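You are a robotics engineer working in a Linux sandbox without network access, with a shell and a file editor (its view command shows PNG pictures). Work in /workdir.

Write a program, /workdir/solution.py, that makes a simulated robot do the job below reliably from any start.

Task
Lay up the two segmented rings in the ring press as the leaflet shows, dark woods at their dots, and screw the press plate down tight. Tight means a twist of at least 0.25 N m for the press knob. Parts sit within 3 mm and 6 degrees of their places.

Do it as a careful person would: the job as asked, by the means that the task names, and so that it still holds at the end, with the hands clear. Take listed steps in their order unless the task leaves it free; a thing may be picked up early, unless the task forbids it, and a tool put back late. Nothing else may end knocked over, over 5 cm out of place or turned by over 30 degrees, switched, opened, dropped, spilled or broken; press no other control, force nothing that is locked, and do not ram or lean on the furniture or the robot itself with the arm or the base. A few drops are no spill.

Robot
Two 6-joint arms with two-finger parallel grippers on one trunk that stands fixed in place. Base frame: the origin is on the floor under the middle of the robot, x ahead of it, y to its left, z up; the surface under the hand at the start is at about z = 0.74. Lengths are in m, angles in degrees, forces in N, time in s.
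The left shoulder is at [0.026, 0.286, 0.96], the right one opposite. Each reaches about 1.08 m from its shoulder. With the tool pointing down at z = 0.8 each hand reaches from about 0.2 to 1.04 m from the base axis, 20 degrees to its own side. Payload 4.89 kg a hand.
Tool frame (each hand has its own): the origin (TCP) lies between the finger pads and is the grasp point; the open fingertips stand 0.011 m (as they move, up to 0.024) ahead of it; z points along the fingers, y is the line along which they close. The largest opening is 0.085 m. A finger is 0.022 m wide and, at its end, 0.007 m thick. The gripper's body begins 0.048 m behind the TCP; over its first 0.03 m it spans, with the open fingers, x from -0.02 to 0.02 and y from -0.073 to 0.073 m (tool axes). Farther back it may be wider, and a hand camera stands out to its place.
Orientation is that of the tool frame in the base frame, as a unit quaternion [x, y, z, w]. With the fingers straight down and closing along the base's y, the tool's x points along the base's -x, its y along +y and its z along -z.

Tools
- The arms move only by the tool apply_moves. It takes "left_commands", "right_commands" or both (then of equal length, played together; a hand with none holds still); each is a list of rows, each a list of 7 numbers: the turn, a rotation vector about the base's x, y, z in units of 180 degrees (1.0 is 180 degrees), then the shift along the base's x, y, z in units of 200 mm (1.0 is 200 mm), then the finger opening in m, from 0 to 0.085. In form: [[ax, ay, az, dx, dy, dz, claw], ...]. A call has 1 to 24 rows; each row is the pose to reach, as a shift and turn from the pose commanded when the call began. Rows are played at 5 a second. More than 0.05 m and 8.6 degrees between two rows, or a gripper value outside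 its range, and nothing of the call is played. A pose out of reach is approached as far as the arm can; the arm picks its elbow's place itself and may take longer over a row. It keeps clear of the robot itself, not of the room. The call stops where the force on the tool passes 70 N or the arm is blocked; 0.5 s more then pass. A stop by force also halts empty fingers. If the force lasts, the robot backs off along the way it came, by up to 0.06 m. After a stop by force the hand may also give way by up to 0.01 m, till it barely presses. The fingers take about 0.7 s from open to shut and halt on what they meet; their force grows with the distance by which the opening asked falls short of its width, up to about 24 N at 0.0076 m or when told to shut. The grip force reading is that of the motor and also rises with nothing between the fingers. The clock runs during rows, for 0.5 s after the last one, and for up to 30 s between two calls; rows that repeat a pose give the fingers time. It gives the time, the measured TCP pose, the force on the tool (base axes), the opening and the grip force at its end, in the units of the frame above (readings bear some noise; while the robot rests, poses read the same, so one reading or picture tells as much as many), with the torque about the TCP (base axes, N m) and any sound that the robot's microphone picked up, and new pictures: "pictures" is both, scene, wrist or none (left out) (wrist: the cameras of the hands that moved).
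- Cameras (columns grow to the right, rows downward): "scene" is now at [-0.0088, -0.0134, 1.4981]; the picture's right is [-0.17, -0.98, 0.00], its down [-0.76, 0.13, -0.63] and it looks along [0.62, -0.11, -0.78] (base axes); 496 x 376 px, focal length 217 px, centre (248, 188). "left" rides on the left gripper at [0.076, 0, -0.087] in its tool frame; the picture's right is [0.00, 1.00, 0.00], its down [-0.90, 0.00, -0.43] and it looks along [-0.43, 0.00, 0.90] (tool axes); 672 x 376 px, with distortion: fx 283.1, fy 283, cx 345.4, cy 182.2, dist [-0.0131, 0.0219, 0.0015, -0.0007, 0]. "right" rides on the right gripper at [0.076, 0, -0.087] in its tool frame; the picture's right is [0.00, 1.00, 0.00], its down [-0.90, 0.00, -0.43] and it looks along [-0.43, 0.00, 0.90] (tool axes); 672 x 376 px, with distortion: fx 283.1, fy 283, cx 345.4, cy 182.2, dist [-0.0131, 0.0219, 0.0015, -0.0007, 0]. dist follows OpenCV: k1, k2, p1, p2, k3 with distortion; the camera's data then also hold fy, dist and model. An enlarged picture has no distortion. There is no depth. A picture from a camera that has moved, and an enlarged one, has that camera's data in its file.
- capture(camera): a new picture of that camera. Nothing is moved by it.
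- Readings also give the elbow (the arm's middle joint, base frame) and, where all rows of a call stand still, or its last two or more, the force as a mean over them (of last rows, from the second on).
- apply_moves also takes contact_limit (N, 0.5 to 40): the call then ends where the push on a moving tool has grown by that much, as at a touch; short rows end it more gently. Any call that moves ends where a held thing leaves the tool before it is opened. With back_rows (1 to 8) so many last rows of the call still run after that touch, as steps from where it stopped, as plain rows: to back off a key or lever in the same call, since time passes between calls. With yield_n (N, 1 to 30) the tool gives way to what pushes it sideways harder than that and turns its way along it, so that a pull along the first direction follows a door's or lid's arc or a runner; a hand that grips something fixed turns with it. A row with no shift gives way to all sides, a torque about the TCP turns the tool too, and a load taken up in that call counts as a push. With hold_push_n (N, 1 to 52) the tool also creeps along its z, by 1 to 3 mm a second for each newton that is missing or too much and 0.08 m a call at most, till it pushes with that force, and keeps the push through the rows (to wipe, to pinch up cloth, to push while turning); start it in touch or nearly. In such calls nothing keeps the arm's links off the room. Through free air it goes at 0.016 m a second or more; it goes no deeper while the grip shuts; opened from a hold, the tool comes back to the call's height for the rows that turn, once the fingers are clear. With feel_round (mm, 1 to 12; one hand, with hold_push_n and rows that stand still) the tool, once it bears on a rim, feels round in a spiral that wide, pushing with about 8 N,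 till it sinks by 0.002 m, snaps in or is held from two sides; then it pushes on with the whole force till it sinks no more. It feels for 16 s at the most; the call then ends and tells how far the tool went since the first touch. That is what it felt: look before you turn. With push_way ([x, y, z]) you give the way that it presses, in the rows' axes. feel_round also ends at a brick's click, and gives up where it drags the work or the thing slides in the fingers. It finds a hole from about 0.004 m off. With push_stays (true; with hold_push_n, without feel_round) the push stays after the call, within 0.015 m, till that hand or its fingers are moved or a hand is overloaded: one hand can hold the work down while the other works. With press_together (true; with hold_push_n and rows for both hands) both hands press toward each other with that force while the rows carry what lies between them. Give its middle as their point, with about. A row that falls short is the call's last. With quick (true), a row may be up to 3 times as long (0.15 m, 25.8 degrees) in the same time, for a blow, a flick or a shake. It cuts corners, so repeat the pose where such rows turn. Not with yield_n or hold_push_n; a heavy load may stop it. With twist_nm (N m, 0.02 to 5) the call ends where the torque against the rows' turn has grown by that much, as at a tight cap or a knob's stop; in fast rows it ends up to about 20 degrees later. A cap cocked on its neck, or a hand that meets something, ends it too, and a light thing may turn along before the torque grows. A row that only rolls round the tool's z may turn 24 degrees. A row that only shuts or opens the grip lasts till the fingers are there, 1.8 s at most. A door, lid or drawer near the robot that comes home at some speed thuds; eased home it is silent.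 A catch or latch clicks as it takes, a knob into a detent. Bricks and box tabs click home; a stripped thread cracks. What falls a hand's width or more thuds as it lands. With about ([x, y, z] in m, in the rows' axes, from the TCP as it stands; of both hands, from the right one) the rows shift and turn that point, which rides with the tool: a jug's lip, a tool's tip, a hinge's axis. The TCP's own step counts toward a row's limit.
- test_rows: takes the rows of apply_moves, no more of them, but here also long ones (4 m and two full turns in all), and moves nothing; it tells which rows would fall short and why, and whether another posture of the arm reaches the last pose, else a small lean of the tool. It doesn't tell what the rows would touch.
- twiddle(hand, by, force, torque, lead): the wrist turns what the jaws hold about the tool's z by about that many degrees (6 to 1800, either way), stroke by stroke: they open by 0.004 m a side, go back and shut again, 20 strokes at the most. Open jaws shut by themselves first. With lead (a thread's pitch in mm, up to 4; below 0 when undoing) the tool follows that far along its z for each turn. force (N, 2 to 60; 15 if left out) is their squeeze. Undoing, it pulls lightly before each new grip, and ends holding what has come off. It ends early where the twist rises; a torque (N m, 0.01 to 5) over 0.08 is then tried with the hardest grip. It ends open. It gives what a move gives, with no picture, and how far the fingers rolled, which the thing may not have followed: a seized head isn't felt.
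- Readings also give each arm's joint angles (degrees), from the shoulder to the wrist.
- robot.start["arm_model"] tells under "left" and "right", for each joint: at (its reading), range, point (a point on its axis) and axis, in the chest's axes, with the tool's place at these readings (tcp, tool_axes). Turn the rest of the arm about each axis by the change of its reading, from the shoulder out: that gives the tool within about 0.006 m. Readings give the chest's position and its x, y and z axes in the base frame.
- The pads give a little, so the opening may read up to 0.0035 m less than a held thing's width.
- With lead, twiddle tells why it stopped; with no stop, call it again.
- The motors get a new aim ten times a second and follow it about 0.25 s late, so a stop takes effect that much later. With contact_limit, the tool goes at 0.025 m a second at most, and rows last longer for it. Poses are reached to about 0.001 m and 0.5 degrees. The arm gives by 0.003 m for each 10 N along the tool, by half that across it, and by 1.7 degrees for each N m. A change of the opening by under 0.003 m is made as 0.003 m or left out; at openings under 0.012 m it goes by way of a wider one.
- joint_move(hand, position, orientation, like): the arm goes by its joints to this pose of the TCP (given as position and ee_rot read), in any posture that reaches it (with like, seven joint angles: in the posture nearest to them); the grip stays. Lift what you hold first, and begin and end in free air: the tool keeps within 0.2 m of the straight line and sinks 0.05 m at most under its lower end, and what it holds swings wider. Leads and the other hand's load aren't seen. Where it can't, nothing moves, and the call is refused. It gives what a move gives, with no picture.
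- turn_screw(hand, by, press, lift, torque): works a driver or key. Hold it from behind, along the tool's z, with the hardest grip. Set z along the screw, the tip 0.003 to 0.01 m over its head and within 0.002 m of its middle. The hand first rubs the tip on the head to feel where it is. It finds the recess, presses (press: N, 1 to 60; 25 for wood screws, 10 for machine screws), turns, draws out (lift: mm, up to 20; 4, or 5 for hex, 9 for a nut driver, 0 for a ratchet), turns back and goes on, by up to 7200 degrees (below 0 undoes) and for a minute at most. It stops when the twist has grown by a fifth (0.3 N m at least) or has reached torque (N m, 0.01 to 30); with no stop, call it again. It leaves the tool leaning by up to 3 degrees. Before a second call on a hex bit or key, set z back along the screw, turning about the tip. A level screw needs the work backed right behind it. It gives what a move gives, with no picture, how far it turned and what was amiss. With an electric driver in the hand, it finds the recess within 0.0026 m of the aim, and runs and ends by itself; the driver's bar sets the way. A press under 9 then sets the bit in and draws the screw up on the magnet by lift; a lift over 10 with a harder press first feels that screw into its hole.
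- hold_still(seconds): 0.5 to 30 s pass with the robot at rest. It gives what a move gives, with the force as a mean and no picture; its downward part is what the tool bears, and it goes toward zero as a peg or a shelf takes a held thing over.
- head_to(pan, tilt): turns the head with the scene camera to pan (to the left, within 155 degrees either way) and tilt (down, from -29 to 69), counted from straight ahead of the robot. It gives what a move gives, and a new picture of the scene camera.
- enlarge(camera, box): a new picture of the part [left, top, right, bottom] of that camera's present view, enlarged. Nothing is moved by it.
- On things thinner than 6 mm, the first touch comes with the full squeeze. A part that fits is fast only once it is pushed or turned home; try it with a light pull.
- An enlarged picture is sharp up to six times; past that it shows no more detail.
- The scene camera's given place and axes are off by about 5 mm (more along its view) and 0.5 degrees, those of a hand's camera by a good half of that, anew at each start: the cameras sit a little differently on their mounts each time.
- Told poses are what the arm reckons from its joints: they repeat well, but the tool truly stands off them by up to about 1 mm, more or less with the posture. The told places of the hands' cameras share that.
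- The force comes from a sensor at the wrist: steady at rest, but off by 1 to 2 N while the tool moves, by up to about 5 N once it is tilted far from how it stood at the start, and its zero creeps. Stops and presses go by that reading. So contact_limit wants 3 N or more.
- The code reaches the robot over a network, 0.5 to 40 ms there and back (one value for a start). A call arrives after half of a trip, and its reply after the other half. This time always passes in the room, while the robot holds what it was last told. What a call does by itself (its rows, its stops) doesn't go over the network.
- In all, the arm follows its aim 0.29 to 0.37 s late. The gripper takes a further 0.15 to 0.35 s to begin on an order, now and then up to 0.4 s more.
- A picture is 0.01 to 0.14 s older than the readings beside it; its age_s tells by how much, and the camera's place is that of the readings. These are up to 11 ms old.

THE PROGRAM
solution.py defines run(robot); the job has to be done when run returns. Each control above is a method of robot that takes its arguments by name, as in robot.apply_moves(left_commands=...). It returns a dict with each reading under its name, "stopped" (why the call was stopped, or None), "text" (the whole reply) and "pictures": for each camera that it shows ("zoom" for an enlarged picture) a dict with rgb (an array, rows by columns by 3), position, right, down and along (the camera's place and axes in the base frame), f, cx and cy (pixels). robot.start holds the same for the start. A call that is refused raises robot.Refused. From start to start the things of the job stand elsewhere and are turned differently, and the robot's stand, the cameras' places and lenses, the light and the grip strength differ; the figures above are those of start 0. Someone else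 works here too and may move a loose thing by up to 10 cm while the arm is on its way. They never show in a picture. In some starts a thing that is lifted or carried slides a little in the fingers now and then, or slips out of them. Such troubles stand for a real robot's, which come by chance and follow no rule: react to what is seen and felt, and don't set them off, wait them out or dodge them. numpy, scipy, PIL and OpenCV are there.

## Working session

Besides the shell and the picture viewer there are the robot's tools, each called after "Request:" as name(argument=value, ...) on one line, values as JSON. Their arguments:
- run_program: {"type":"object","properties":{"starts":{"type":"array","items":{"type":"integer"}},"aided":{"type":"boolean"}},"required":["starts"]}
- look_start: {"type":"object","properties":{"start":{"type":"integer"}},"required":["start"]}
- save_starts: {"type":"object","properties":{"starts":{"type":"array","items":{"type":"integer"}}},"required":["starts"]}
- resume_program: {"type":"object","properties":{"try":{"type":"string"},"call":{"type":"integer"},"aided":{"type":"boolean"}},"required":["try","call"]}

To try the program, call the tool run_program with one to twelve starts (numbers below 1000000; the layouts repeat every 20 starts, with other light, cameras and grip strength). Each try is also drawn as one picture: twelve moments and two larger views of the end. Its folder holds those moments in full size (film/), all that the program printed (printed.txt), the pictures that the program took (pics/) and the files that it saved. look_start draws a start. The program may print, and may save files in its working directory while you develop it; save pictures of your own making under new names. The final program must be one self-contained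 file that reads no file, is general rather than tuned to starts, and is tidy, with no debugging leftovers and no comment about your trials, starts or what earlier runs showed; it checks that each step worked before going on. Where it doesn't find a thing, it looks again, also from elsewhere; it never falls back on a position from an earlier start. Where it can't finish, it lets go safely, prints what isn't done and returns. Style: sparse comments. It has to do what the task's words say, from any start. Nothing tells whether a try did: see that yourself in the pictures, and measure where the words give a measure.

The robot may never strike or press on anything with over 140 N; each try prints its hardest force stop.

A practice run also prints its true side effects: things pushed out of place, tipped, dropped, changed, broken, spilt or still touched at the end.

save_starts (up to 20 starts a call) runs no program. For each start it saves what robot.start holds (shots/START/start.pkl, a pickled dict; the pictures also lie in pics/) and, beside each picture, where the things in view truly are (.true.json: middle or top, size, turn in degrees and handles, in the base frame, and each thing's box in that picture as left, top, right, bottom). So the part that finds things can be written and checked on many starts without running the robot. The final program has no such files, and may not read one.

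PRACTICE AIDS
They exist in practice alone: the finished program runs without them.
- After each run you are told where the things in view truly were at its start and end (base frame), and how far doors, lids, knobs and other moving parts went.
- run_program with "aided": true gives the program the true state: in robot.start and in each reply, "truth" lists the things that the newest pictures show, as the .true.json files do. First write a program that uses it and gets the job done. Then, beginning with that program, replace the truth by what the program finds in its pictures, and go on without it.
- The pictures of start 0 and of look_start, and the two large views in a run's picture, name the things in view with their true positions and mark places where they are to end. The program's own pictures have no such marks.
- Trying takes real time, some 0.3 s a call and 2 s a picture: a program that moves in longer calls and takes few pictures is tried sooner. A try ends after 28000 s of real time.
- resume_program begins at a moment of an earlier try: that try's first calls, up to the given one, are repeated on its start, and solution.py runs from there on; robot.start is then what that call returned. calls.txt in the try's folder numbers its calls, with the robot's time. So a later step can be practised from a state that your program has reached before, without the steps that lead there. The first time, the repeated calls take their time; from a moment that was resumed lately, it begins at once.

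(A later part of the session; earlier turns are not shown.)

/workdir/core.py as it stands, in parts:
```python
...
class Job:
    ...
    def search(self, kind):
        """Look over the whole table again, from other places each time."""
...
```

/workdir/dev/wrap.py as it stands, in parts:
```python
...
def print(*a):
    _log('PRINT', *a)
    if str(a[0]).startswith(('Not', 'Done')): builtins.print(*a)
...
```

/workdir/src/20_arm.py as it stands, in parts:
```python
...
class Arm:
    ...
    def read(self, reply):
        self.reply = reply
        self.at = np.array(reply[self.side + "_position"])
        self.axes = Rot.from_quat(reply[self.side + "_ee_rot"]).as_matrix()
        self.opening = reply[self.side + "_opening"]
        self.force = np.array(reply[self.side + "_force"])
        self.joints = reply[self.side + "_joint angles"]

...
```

```bash
cd /workdir && sed -n '/^\[186 /,/^\[200 /p' runs/016_start10/log.txt | cut -c1-420 | head -40; ls runs/016_start10/pics | sed -n '95,125p'; grep -n -B6 -A3 'washer is not' runs/016_start3/log.txt | cut -c1-250 | head -30
```

```text
[186 292s]   . apply_moves {'left_commands': 1} [0.6105 0.2024 0.8057] F [ 1.1 -1.3 -0.3] o 0.04 | None | 
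[187 294s]   . apply_moves {'left_commands': 1, 'contact_limit': 5.0} [0.611  0.2028 0.7745] F [ 0.9 -1.3 -0.3] o 0.04 | None | 
[188 296s]   . apply_moves {'left_commands': 1} [0.611  0.2028 0.7746] F [ 1.  -1.1 -0.2] o 0.0259 | None | 
[189 297s]   . apply_moves {'left_commands': 11} [0.599  0.1432 0.835 ] F [ 1.1 -1.5 -1.2] o 0.0 | stopped in row 7 (left hand): the held thing left the tool; the commanded pose is now the measured one | stopped in row 7 (left hand): the held thing left the tool; the commanded pose is now the measured one
[189 297s] PRINT Trying again: a purpleheart slipped out
[190 299s]   . apply_moves {'left_commands': 2} [0.5989 0.1428 0.885 ] F [ 1.  -0.9 -1.1] o 0.04 | None | 
[191 303s]   . apply_moves {'left_commands': 18} [0.6058 0.1516 0.8909] F [-0.5 -0.4 -0.3] o 0.0851 | None | 
[193 306s]   . apply_moves {'left_commands': 10} [0.6059 0.1515 0.8907] F [-0.5  0.2 -0.5] o 0.0851 | None | 
[195 311s]   . apply_moves {'left_commands': 19} [0.6056 0.151  0.8903] F [-0.2 -0.8  0.1] o 0.0851 | None | 
[196 311s] retrieved; loose che0.87 che0.90 che0.79 che0.79 kno0.92 pla0.82 pur0.64 was0.83
[196 311s] truth [('walnut', [0.669, 0.045, 0.768], [0.026, 0.051, 0.02], 0.0), ('walnut', [0.62, -0.005, 0.768], [0.026, 0.051, 0.02], -90.0), ('walnut', [0.571, 0.045, 0.768], [0.026, 0.051, 0.02], 180.0), ('walnut', [0.62, 0.094, 0.768], [0.026, 0.051, 0.02], 90.0), ('maple ', [0.586, 0.08, 0.768], [0.026, 0.051, 0.02], 135.0), ('maple ', [0.655, 0.08, 0.768], [0.026, 0.051, 0.02], 45.0), ('maple ', [0.586, 0.01, 
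[196 311s] TAKE left purpleheart [594.5 184.3 739.3] yaw -100.9 tilt 0.0 s 0.64 cost 1.1 lean 30 yaw -11 open 0.040 -> purpleheart [599.2  96.4 777.3] yaw 112.5 tilt 0.0 s 0.00
[197 313s]   . apply_moves {'left_commands': 10} [0.6028 0.1829 0.8061] F [0.9 0.7 0.4] o 0.0396 | None | 
[198 313s] PRINT Trying again: a purpleheart is not where it was
[199 316s]   . apply_moves {'left_commands': 7} [0.4481 0.2152 0.9377] F [0.2 0.1 0.4] o 0.0 | None | 
[201 317s]   . apply_moves {'left_commands': 4} [0.5568 0.2151 0.9465] F [-0.7  0.3 -0.1] o 0.0 | None | 
[203 318s]   . apply_moves {'left_commands': 4} [0.6722 0.2151 0.9557] F [-0.4 -0.4  0.1] o 0.0 | None | 
[205 320s]   . apply_moves {'left_commands': 4} [0.773  0.2153 0.9782] F [-0.3 -0.3 -0.1] o 0.0 | None | 
[206 320s] loose che0.85 che0.89 che0.82 che0.76 kno0.92 pla0.91 pur0.59 was0.83
[206 320s] TAKE right purpleheart [592.4 184.1 739.3] yaw -102.3 tilt 0.0 s 0.59 cost 3.0 lean 30 yaw 168 open 0.040 -> purpleheart [599.2  96.4 777.3] yaw 112.5 tilt 0.0 s 0.00
[207 324s]   . apply_moves {'left_commands': 13} [0.4196 0.4492 1.0994] F [ 0.  -0.3 -0.2] o 0.0 | None | 
[208 328s]   . apply_moves {'right_commands': 20} [0.5662 0.1295 0.8325] F [ 1.2 -0.3  1.2] o 0.04 | None | 
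[209 330s]   . apply_moves {'right_commands': 3} [0.5808 0.1867 0.8057] F [ 0.7 -0.5  1.4] o 0.04 | None | 
[210 330s] PRINT Trying again: a purpleheart is not where it was
[211 335s]   . apply_moves {'right_commands': 20} [ 0.4544 -0.1099  0.9314] F [-0.4  0.  -0.6] o 0.0 | None | 
[212 336s]   . apply_moves {'right_commands': 2} [ 0.4482 -0.1245  0.938 ] F [-0.4  0.2 -0.1] o 0.0 | None | 
[214 337s]   . apply_moves {'right_commands': 4} [ 0.5568 -0.1248  0.9466] F [-0.6 -0.1  0.1] o 0.0 | None | 
[216 338s]   . apply_moves {'right_commands': 4} [ 0.6719 -0.125   0.9565] F [-0.3 -0.1  0.3] o 0.0 | None | 
[218 340s]   . apply_moves {'right_commands': 4} [ 0.7729 -0.125   0.9784] F [0.  0.1 0.9] o 0.0 | None | 
[219 340s] loose che0.90 che0.69 che0.73 che0.85 kno0.90 pla0.79 pur0.80 was0.75
[219 340s] TAKE right purpleheart [596.9 184.8 739.3] yaw -101.0 tilt 0.0 s 0.80 cost 4.5 lean 30 yaw -11 open 0.040 -> purpleheart [599.2  96.4 777.3] yaw 112.5 tilt 0.0 s 0.00
[220 344s]   . apply_moves {'right_commands': 11} [0.6075 0.1831 0.8062] F [-0.6 -0.2 -0.6] o 0.04 | None | 
[221 344s] PRINT Trying again: a purpleheart is not where it was
[222 346s]   . apply_moves {'right_commands': 11} [ 0.4477 -0.1253  0.9376] F [-0.5  0.1 -0.3] o 0.0 | None | 
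[224 348s]   . apply_moves {'right_commands': 4} [ 0.5567 -0.125   0.9471] F [-0.6  0.   0.2] o 0.0 | None | 
[226 349s]   . apply_moves {'right_commands': 4} [ 0.6717 -0.1251  0.9565] F [-0.7 -0.1  0.1] o 0.0 | None | 
[228 351s]   . apply_moves {'right_commands': 4} [ 0.7732 -0.1252  0.978 ] F [-0.2  0.1  0.7] o 0.0 | None | 
[229 351s] loose che0.90 che0.71 che0.76 che0.87 kno0.90 pla0.79 pur0.79 was0.79
[229 351s] TAKE left purpleheart [597.3 184.7 739.3] yaw -100.6 tilt 0.0 s 0.79 cost 6.0 lean 37 yaw -11 open 0.040 -> purpleheart [599.2  96.4 777.3] yaw 112.5 tilt 0.0 s 0.00
[230 355s]   . apply_moves {'right_commands': 14} [ 0.4196 -0.4495  1.0997] F [-0.1  0.4  0.4] o 0.0 | None | 
188_right.json
188_right.png
194_right.json
194_right.png
199_right.json
199_right.png
201_right.json
201_right.png
207_right.json
207_right.png
212_right.json
212_right.png
215_left.json
215_left.png
223_left.json
223_left.png
225_left.json
225_left.png
228_left.json
228_left.png
230_left.json
230_left.png
232_left.json
232_left.png
234_left.json
234_left.png
236_left.json
236_left.png
238_left.json
238_left.png
243_right.json
390-[272 458s]   . apply_moves {'left_commands': 1} [ 0.7668 -0.0532  0.8751] F [ 0.7 -0.4 -0.6] o 0.0481 | None | 
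391-[273 458s] press [-0.   0.  -0.1] -0.06 score 1.0
392-[273 458s] PRINT   inspect plate [0. 0. 0.] -11.2 0.87
393-[273 458s] TAKE right washer [960.9 -69.7 740.1] yaw -0.0 tilt 0.0 s 0.75 cost 4.2 lean -20 yaw 30 open 0.042 -> washer [770.6 -55.1 828.1] yaw -12.0 tilt 0.0 s 0.00
394-[274 463s]   . apply_moves {'left_commands': 18} [0.4197 0.4496 1.0995] F [ 0.6 -0.8 -0.5] o 0.0481 | None | 
395-[275 467s]   . apply_moves {'right_commands': 19} [ 0.9533 -0.0735  0.7998] F [-0.4  0.4  1.1] o 0.042 | None | 
396:[276 467s] PRINT Trying again: a washer is not where it was
397-[277 470s]   . apply_moves {'right_commands': 12} [ 0.5982 -0.2251  0.9391] F [ 0.2 -1.7 -1. ] o 0.0 | None | 
398-[279 472s]   . apply_moves {'right_commands': 4} [ 0.707  -0.2255  0.9472] F [-0.4 -0.4 -0.7] o 0.0 | None | 
399-[281 473s]   . apply_moves {'right_commands': 4} [ 0.8217 -0.225   0.9565] F [-0.5  0.3 -0.1] o 0.0 | None | 
400-[283 475s]   . apply_moves {'right_commands': 4} [ 0.9226 -0.2252  0.9785] F [-1.5  0.   0.6] o 0.0 | None | 
401-[284 475s] loose kno0.92 was0.76
402-[284 475s] TAKE right washer [960.5 -69.8 740.1] yaw 0.4 tilt 0.0 s 0.76 cost 4.7 lean -20 yaw 60 open 0.042 -> washer [770.6 -55.1 828.1] yaw -42.0 tilt 0.0 s 0.00
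403-[285 478s]   . apply_moves {'right_commands': 9} [ 0.9564 -0.077   0.8003] F [-0.7  0.3  1.4] o 0.042 | None | 
404:[286 478s] PRINT Trying again: a washer is not where it was
405-[287 481s]   . apply_moves {'right_commands': 12} [ 0.5985 -0.2254  0.9387] F [-1.3 -0.8 -0.2] o 0.0 | None | 
406-[289 483s]   . apply_moves {'right_commands': 4} [ 0.7074 -0.2254  0.9474] F [ 0.3 -0.3 -0.5] o 0.0 | None | 
407-[291 484s]   . apply_moves {'right_commands': 4} [ 0.8215 -0.2253  0.9574] F [-1.1 -0.2  0.1] o 0.0 | None | 
408-[293 486s]   . apply_moves {'right_commands': 4} [ 0.9232 -0.225   0.9792] F [-1.2  0.3  0.7] o 0.0 | None | 
409-[294 486s] loose kno0.92 was0.75
410-[294 486s] TAKE right washer [960.2 -69.7 740.1] yaw 0.4 tilt 0.0 s 0.75 cost 8.4 lean -20 yaw 30 open 0.042 -> washer [770.6 -55.1 828.1] yaw -12.0 tilt 0.0 s 0.00
411-[295 488s]   . apply_moves {'right_commands': 7} [ 0.9528 -0.0733  0.7997] F [-0.7  0.   1.1] o 0.0416 | None | 
412:[296 488s] PRINT Trying again: a washer is not where it was
413-[297 492s]   . apply_moves {'right_commands': 12} [ 0.5985 -0.2249  0.9394] F [-0.6 -0.1  0.5] o 0.0 | None | 
414-[299 493s]   . apply_moves {'right_commands': 4} [ 0.7074 -0.2257  0.9468] F [-0.5 -1.2 -0.6] o 0.0 | None | 
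415-[301 494s]   . apply_moves {'right_commands': 4} [ 0.8217 -0.2248  0.9565] F [-0.6 -0.3  0.5] o 0.0 | None | 
416-[303 496s]   . apply_moves {'right_commands': 4} [ 0.9231 -0.2248  0.9788] F [-0.7  0.3  0.6] o 0.0 | None | 
417-[304 496s] loose kno0.92 was0.77
418-[304 496s] TAKE right washer [960.2 -69.4 740.1] yaw 0.3 tilt 0.0 s 0.77 cost 9.7 lean -20 yaw 60 open 0.042 -> washer [770.6 -55.1 828.1] yaw -42.0 tilt 0.0 s 0.00
419-[305 499s]   . apply_moves {'right_commands': 9} [ 0.9562 -0.0765  0.7999] F [-0.5 -0.4  0.6] o 0.0424 | None | 
```

```bash
cd /workdir && ls runs/016_start3/pics | awk -F_ '{print $1}' | uniq | tr '\n' ' ' | cut -c1-900; echo; cat dev/mont.py; grep -n -E '^ *(19[0-8]) ' runs/016_start10/calls.txt | cut -c1-150; ls runs/016_start10/pics | grep png | sed -n '46,56p'
```

```text
000 005 007 009 011 014 016 020 022 026 028 031 033 035 038 042 044 047 053 059 063 070 076 078 088 093 098 106 111 114 121 126 130 137 142 145 153 160 165 170 176 178 184 189 192 198 203 207 213 219 222 229 236 241 247 253 256 262 268 272 278 283 286 293 298 300 305 311 314 316 318 320 322 324 326 329 331 333 335 337 339 341 343 345 347 349 351 353 356 358 360 362 364 366 368 370 372 374 376 378 380 383 385 387 389 391 393 395 397 399 401 403 405 407 410 412 414 416 418 420 422 424 426 428 430 432 434 436 438 441 443 445 447 449 451 453 455 457 459 461 463 465 467 469 472 474 476 478 480 482 484 486 488 490 492 494 496 498 500 502 505 507 509 511 513 515 517 519 521 523 525 527 529 531 533 535 537 540 542 544 546 548 550 552 554 556 558 560 562 564 566 568 570 572 575 577 579 581 583 585 587 589 591 593 595 597 599 601 603 605 607 609 611 614 616 618 620 622 624 

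import cv2,sys,numpy as np
def mont(files,out,cols=2,flip=False,size=(672,376)):
    im=[cv2.resize(cv2.imread(x) if isinstance(x,str) else x,size,interpolation=cv2.INTER_AREA) for x in files]
    if flip: im=[i[::-1,::-1] for i in im]
    while len(im)%cols: im.append(np.zeros_like(im[0]))
    cv2.imwrite(out,np.vstack([np.hstack(im[i:i+cols]) for i in range(0,len(im),cols)]))
if __name__=='__main__':
    mont(sys.argv[3:],sys.argv[1],int(sys.argv[2]))
190:190 298.9 s apply_moves
191:191 303.1 s apply_moves
192:192 303.1 s capture
193:193 305.9 s apply_moves
194:194 305.9 s capture
195:195 310.6 s apply_moves
196:196 310.6 s capture
197:197 313.4 s apply_moves
198:198 313.4 s capture
179_left.png
185_left.png
188_right.png
194_right.png
199_right.png
201_right.png
207_right.png
212_right.png
215_left.png
223_left.png
225_left.png
```

```bash
cd /workdir && cat > dev/pic.py <<'E'
import sys,glob,os
def pics(run):
    calls=[int(l.split()[0]) for l in open(run+'/calls.txt') if l.split()[-1] in ('capture','enlarge','head_to')]
    files=[f for f in sorted(glob.glob(run+'/pics/*.png'),key=lambda f:int(os.path.basename(f).split('_')[0])) if not os.path.basename(f).startswith('000_')]
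    return dict(zip(calls[-len(files):],files))
if __name__=='__main__':
    m=pics(sys.argv[1]); print(*[m[int(a)] for a in sys.argv[2:]])
E
python dev/mont.py /tmp/a.png 2 $(python dev/pic.py runs/016_start10 192 194 196 198) $(python dev/pic.py runs/016_start3 276 286); python dev/pic.py runs/016_start10 192 194 196 198;  python dev/pic.py runs/016_start3 276 286
```

```text
runs/016_start10/pics/223_left.png runs/016_start10/pics/225_left.png runs/016_start10/pics/228_left.png runs/016_start10/pics/230_left.png
runs/016_start3/pics/314_right.png runs/016_start3/pics/324_right.png
```

View /tmp/a.png

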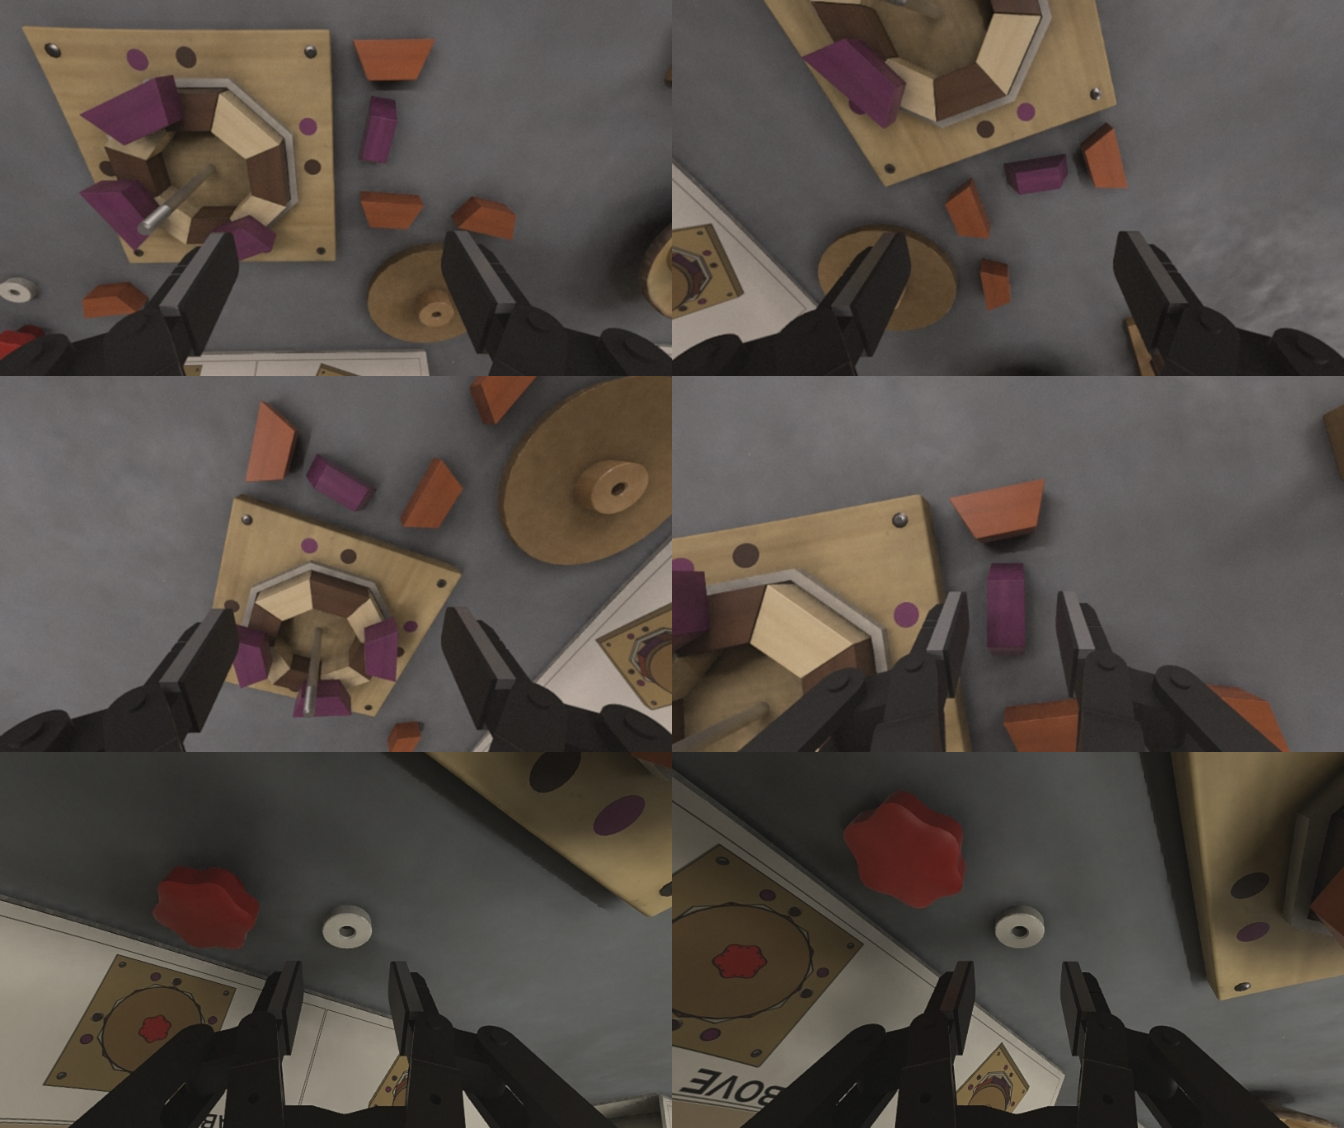

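```bash
cd /workdir && for d in runs/016_start*; do echo "== $d"; python - $d <<'E'
import sys,re,numpy as np
L=open(sys.argv[1]+'/log.txt').read().splitlines()
num=lambda s:np.array([float(x) for x in re.findall(r'-?\d+\.?\d*',s)])
out=[]
for i,l in enumerate(L):
    if 'held before' in l:
        b=num(l.split('before')[1]); n=L[i+1]
        if ' held ' not in n: continue
        a=num(n.split('tool')[1].split(']')[0]); s=float(re.search(r' s (\S+)',n)[1]); tilt=float(re.search(r'tilt (\S+)',n)[1])
        d=a-b
        if np.abs(d).max()>1.0 or s<0.7 or tilt>2: print(n.split(']')[0],n.split()[3],'d',d.round(1),'s',s,'tilt',tilt,n.split('true-est')[-1] if 'true-est' in n else '')
    if 'PRINT seat' in l:
        v=num(l.split('[')[-1])
        if np.abs(v[:2]).max()>1.2 or abs(v[2])>2.0: print(l)
E
done
```

```text
== runs/016_start1
[115 188s maple d [-0.9 -0.6 -0.2] s 0.62 tilt 0.5  [ 0.9 -0.1 -1.4] -0.0
[156 252s purpleheart d [-0.4 -1.1  0.5] s 0.96 tilt 0.4  [ 0.8 -0.5 -0.6] -0.5
== runs/016_start10
[74 122s walnut d [-2.1 -0.5 -1. ] s 1.0 tilt 0.6  [-0.2 -0.3  1.4] 0.2
[140 225s maple d [ 1.2 -0.5  1.1] s 1.0 tilt 0.1  [ 1.3 -0.6  0.7] -0.3
== runs/016_start2
[44 69s walnut d [ 0.7  1.1 -0.1] s 0.95 tilt 0.2  [-1.9 -0.4 -1.1] -0.2
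[101 168s maple d [-1.5 -0.7 -0.6] s 0.9 tilt 0.2  [ 0.2 -0.9 -0.1] -0.1
[115 192s maple d [-1.1  0.3 -0.6] s 0.95 tilt 0.4  [-0.4 -0.4 -0.2] 1.0
[222 356s cherry d [-1.1  0.2 -1. ] s 1.0 tilt 0.2  [-0.  -1.2 -0.1] 0.2
[261 420s cherry d [1.2 0.5 1. ] s 1.0 tilt 0.2  [ 0.2 -0.7  0.5] 0.4
[273 437s cherry d [1.2 0.2 0.6] s 0.95 tilt 0.6  [-0.  -0.3  0.6] -0.3
[298 475s washer d [-0.3  1.1 -0.3] s 0.98 tilt 0.8 
== runs/016_start3
[197 332s purpleheart d [ 0.9 -0.5  1.1] s 0.79 tilt 0.5  [-1.  -1.2 -2.4] -0.1
[256 435s cherry d [-0.4 -1.1  0.3] s 1.0 tilt 0.7  [-0.8 -0.4 -0.1] -0.5
== runs/016_start4
[188 316s] PRINT seat purpleheart [ 0.3198 -1.1404  2.1215]
[201 344s purpleheart d [-1.3  0.3 -0.4] s 0.91 tilt 0.2  [ 1.1  2.  -0.6] 0.5
[214 366s cherry d [ 1.5 -0.8  1. ] s 1.0 tilt 0.3  [-0.   2.1 -0.2] -0.6
[283 494s plate d [-0.5 -1.4  0.6] s 0.97 tilt 0.1 
[309 536s knob d [-1.5  0.6  0.3] s 1.0 tilt 0.4 
== runs/016_start6
[125 209s maple d [1.1 0.1 0.7] s 1.0 tilt 0.4  [-0.6 -0.2 -1.4] 0.1
[138 230s maple d [-1.2  0.  -0.9] s 0.86 tilt 0.2  [ 0.3  0.1 -0.3] 0.1
[283 465s knob d [-1.7  0.7  0.2] s 1.0 tilt 0.4 
== runs/016_start7
== runs/016_start9
[165 261s purpleheart d [-0.1  1.2 -0.7] s 1.0 tilt 0.7  [ 0.4 -1.3  1. ] -0.7
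```

```bash
cd /workdir && for a in "7 78" "7 81" "7 110" "7 113" "9 116" "9 118" "2 93" "2 143" "10 39"; do set -- $a; grep -E "TAKE|not where" runs/016_start$1/log.txt | grep -B1 -A1 "^\[$2 .*not where" | grep TAKE | cut -c1-120; echo; done;  python dev/mont.py /tmp/a.png 3 $(python dev/pic.py runs/016_start7 78 81 110 113) $(python dev/pic.py runs/016_start9 116 118) $(python dev/pic.py runs/016_start2 93 143) $(python dev/pic.py runs/016_start10 39)
```

```text
[76 118s] TAKE left walnut [468.4 129.7 740.1] yaw -149.2 tilt 0.0 s 0.84 cost 0.8 lean 37 yaw 121 open 0.040 -> walnut 
[78 122s] TAKE left walnut [435.4 179.9 740.1] yaw -148.0 tilt 0.0 s 0.78 cost 1.9 lean 37 yaw -58 open 0.040 -> walnut 

[78 122s] TAKE left walnut [435.4 179.9 740.1] yaw -148.0 tilt 0.0 s 0.78 cost 1.9 lean 37 yaw -58 open 0.040 -> walnut 
[81 128s] TAKE left walnut [413.6 209.8 740.1] yaw -147.5 tilt 0.0 s 0.91 cost 1.9 lean 37 yaw -58 open 0.040 -> walnut 

[107 165s] TAKE left maple [507.9 202.  740.1] yaw 132.6 tilt 0.0 s 0.82 cost 0.6 lean 37 yaw -137 open 0.040 -> maple [
[110 174s] TAKE left maple [715.5 328.4 740.1] yaw 77.1 tilt 0.0 s 0.94 cost 1.2 lean 37 yaw 167 open 0.040 -> maple [63

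[110 174s] TAKE left maple [715.5 328.4 740.1] yaw 77.1 tilt 0.0 s 0.94 cost 1.2 lean 37 yaw 167 open 0.040 -> maple [63
[113 184s] TAKE left maple [ 468.6 -143.3  740.1] yaw 14.3 tilt 0.0 s 0.91 cost 1.4 lean 37 yaw 104 open 0.040 -> maple 

[113 179s] TAKE right maple [436.1  52.4 739.3] yaw -32.7 tilt 0.0 s 0.80 cost 0.9 lean 37 yaw 57 open 0.040 -> maple [6
[116 186s] TAKE right maple [387.9  21.5 739.3] yaw -23.6 tilt 0.0 s 0.78 cost 0.7 lean 37 yaw 66 open 0.040 -> maple [6

[116 186s] TAKE right maple [387.9  21.5 739.3] yaw -23.6 tilt 0.0 s 0.78 cost 0.7 lean 37 yaw 66 open 0.040 -> maple [6
[118 188s] TAKE right maple [371.7  11.5 739.3] yaw -26.5 tilt 0.0 s 0.89 cost 0.6 lean 37 yaw 63 open 0.040 -> maple [7

[90 145s] TAKE left maple [487.6  34.2 740. ] yaw 148.0 tilt 0.0 s 0.93 cost 0.6 lean 37 yaw -122 open 0.040 -> maple [7
[93 153s] TAKE left maple [654.7 324.4 740. ] yaw -176.1 tilt 0.0 s 0.90 cost 0.6 lean 37 yaw -86 open 0.040 -> maple [7

[140 227s] TAKE right maple [486.   33.7 740. ] yaw 147.6 tilt 0.0 s 0.77 cost 1.6 lean 37 yaw -122 open 0.040 -> maple 
[151 245s] TAKE left maple [486.2  33.8 740. ] yaw 147.7 tilt 0.0 s 0.90 cost 1.4 lean 37 yaw 58 open 0.040 -> maple [63

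[37 53s] TAKE right walnut [ 617.6 -229.2  739.3] yaw 157.5 tilt 0.0 s 0.82 cost 0.6 lean 37 yaw -112 open 0.040 -> waln
[39 64s] TAKE right walnut [ 656.7 -179.4  739.3] yaw 157.4 tilt 0.0 s 0.89 cost 0.6 lean 37 yaw -113 open 0.040 -> waln
```

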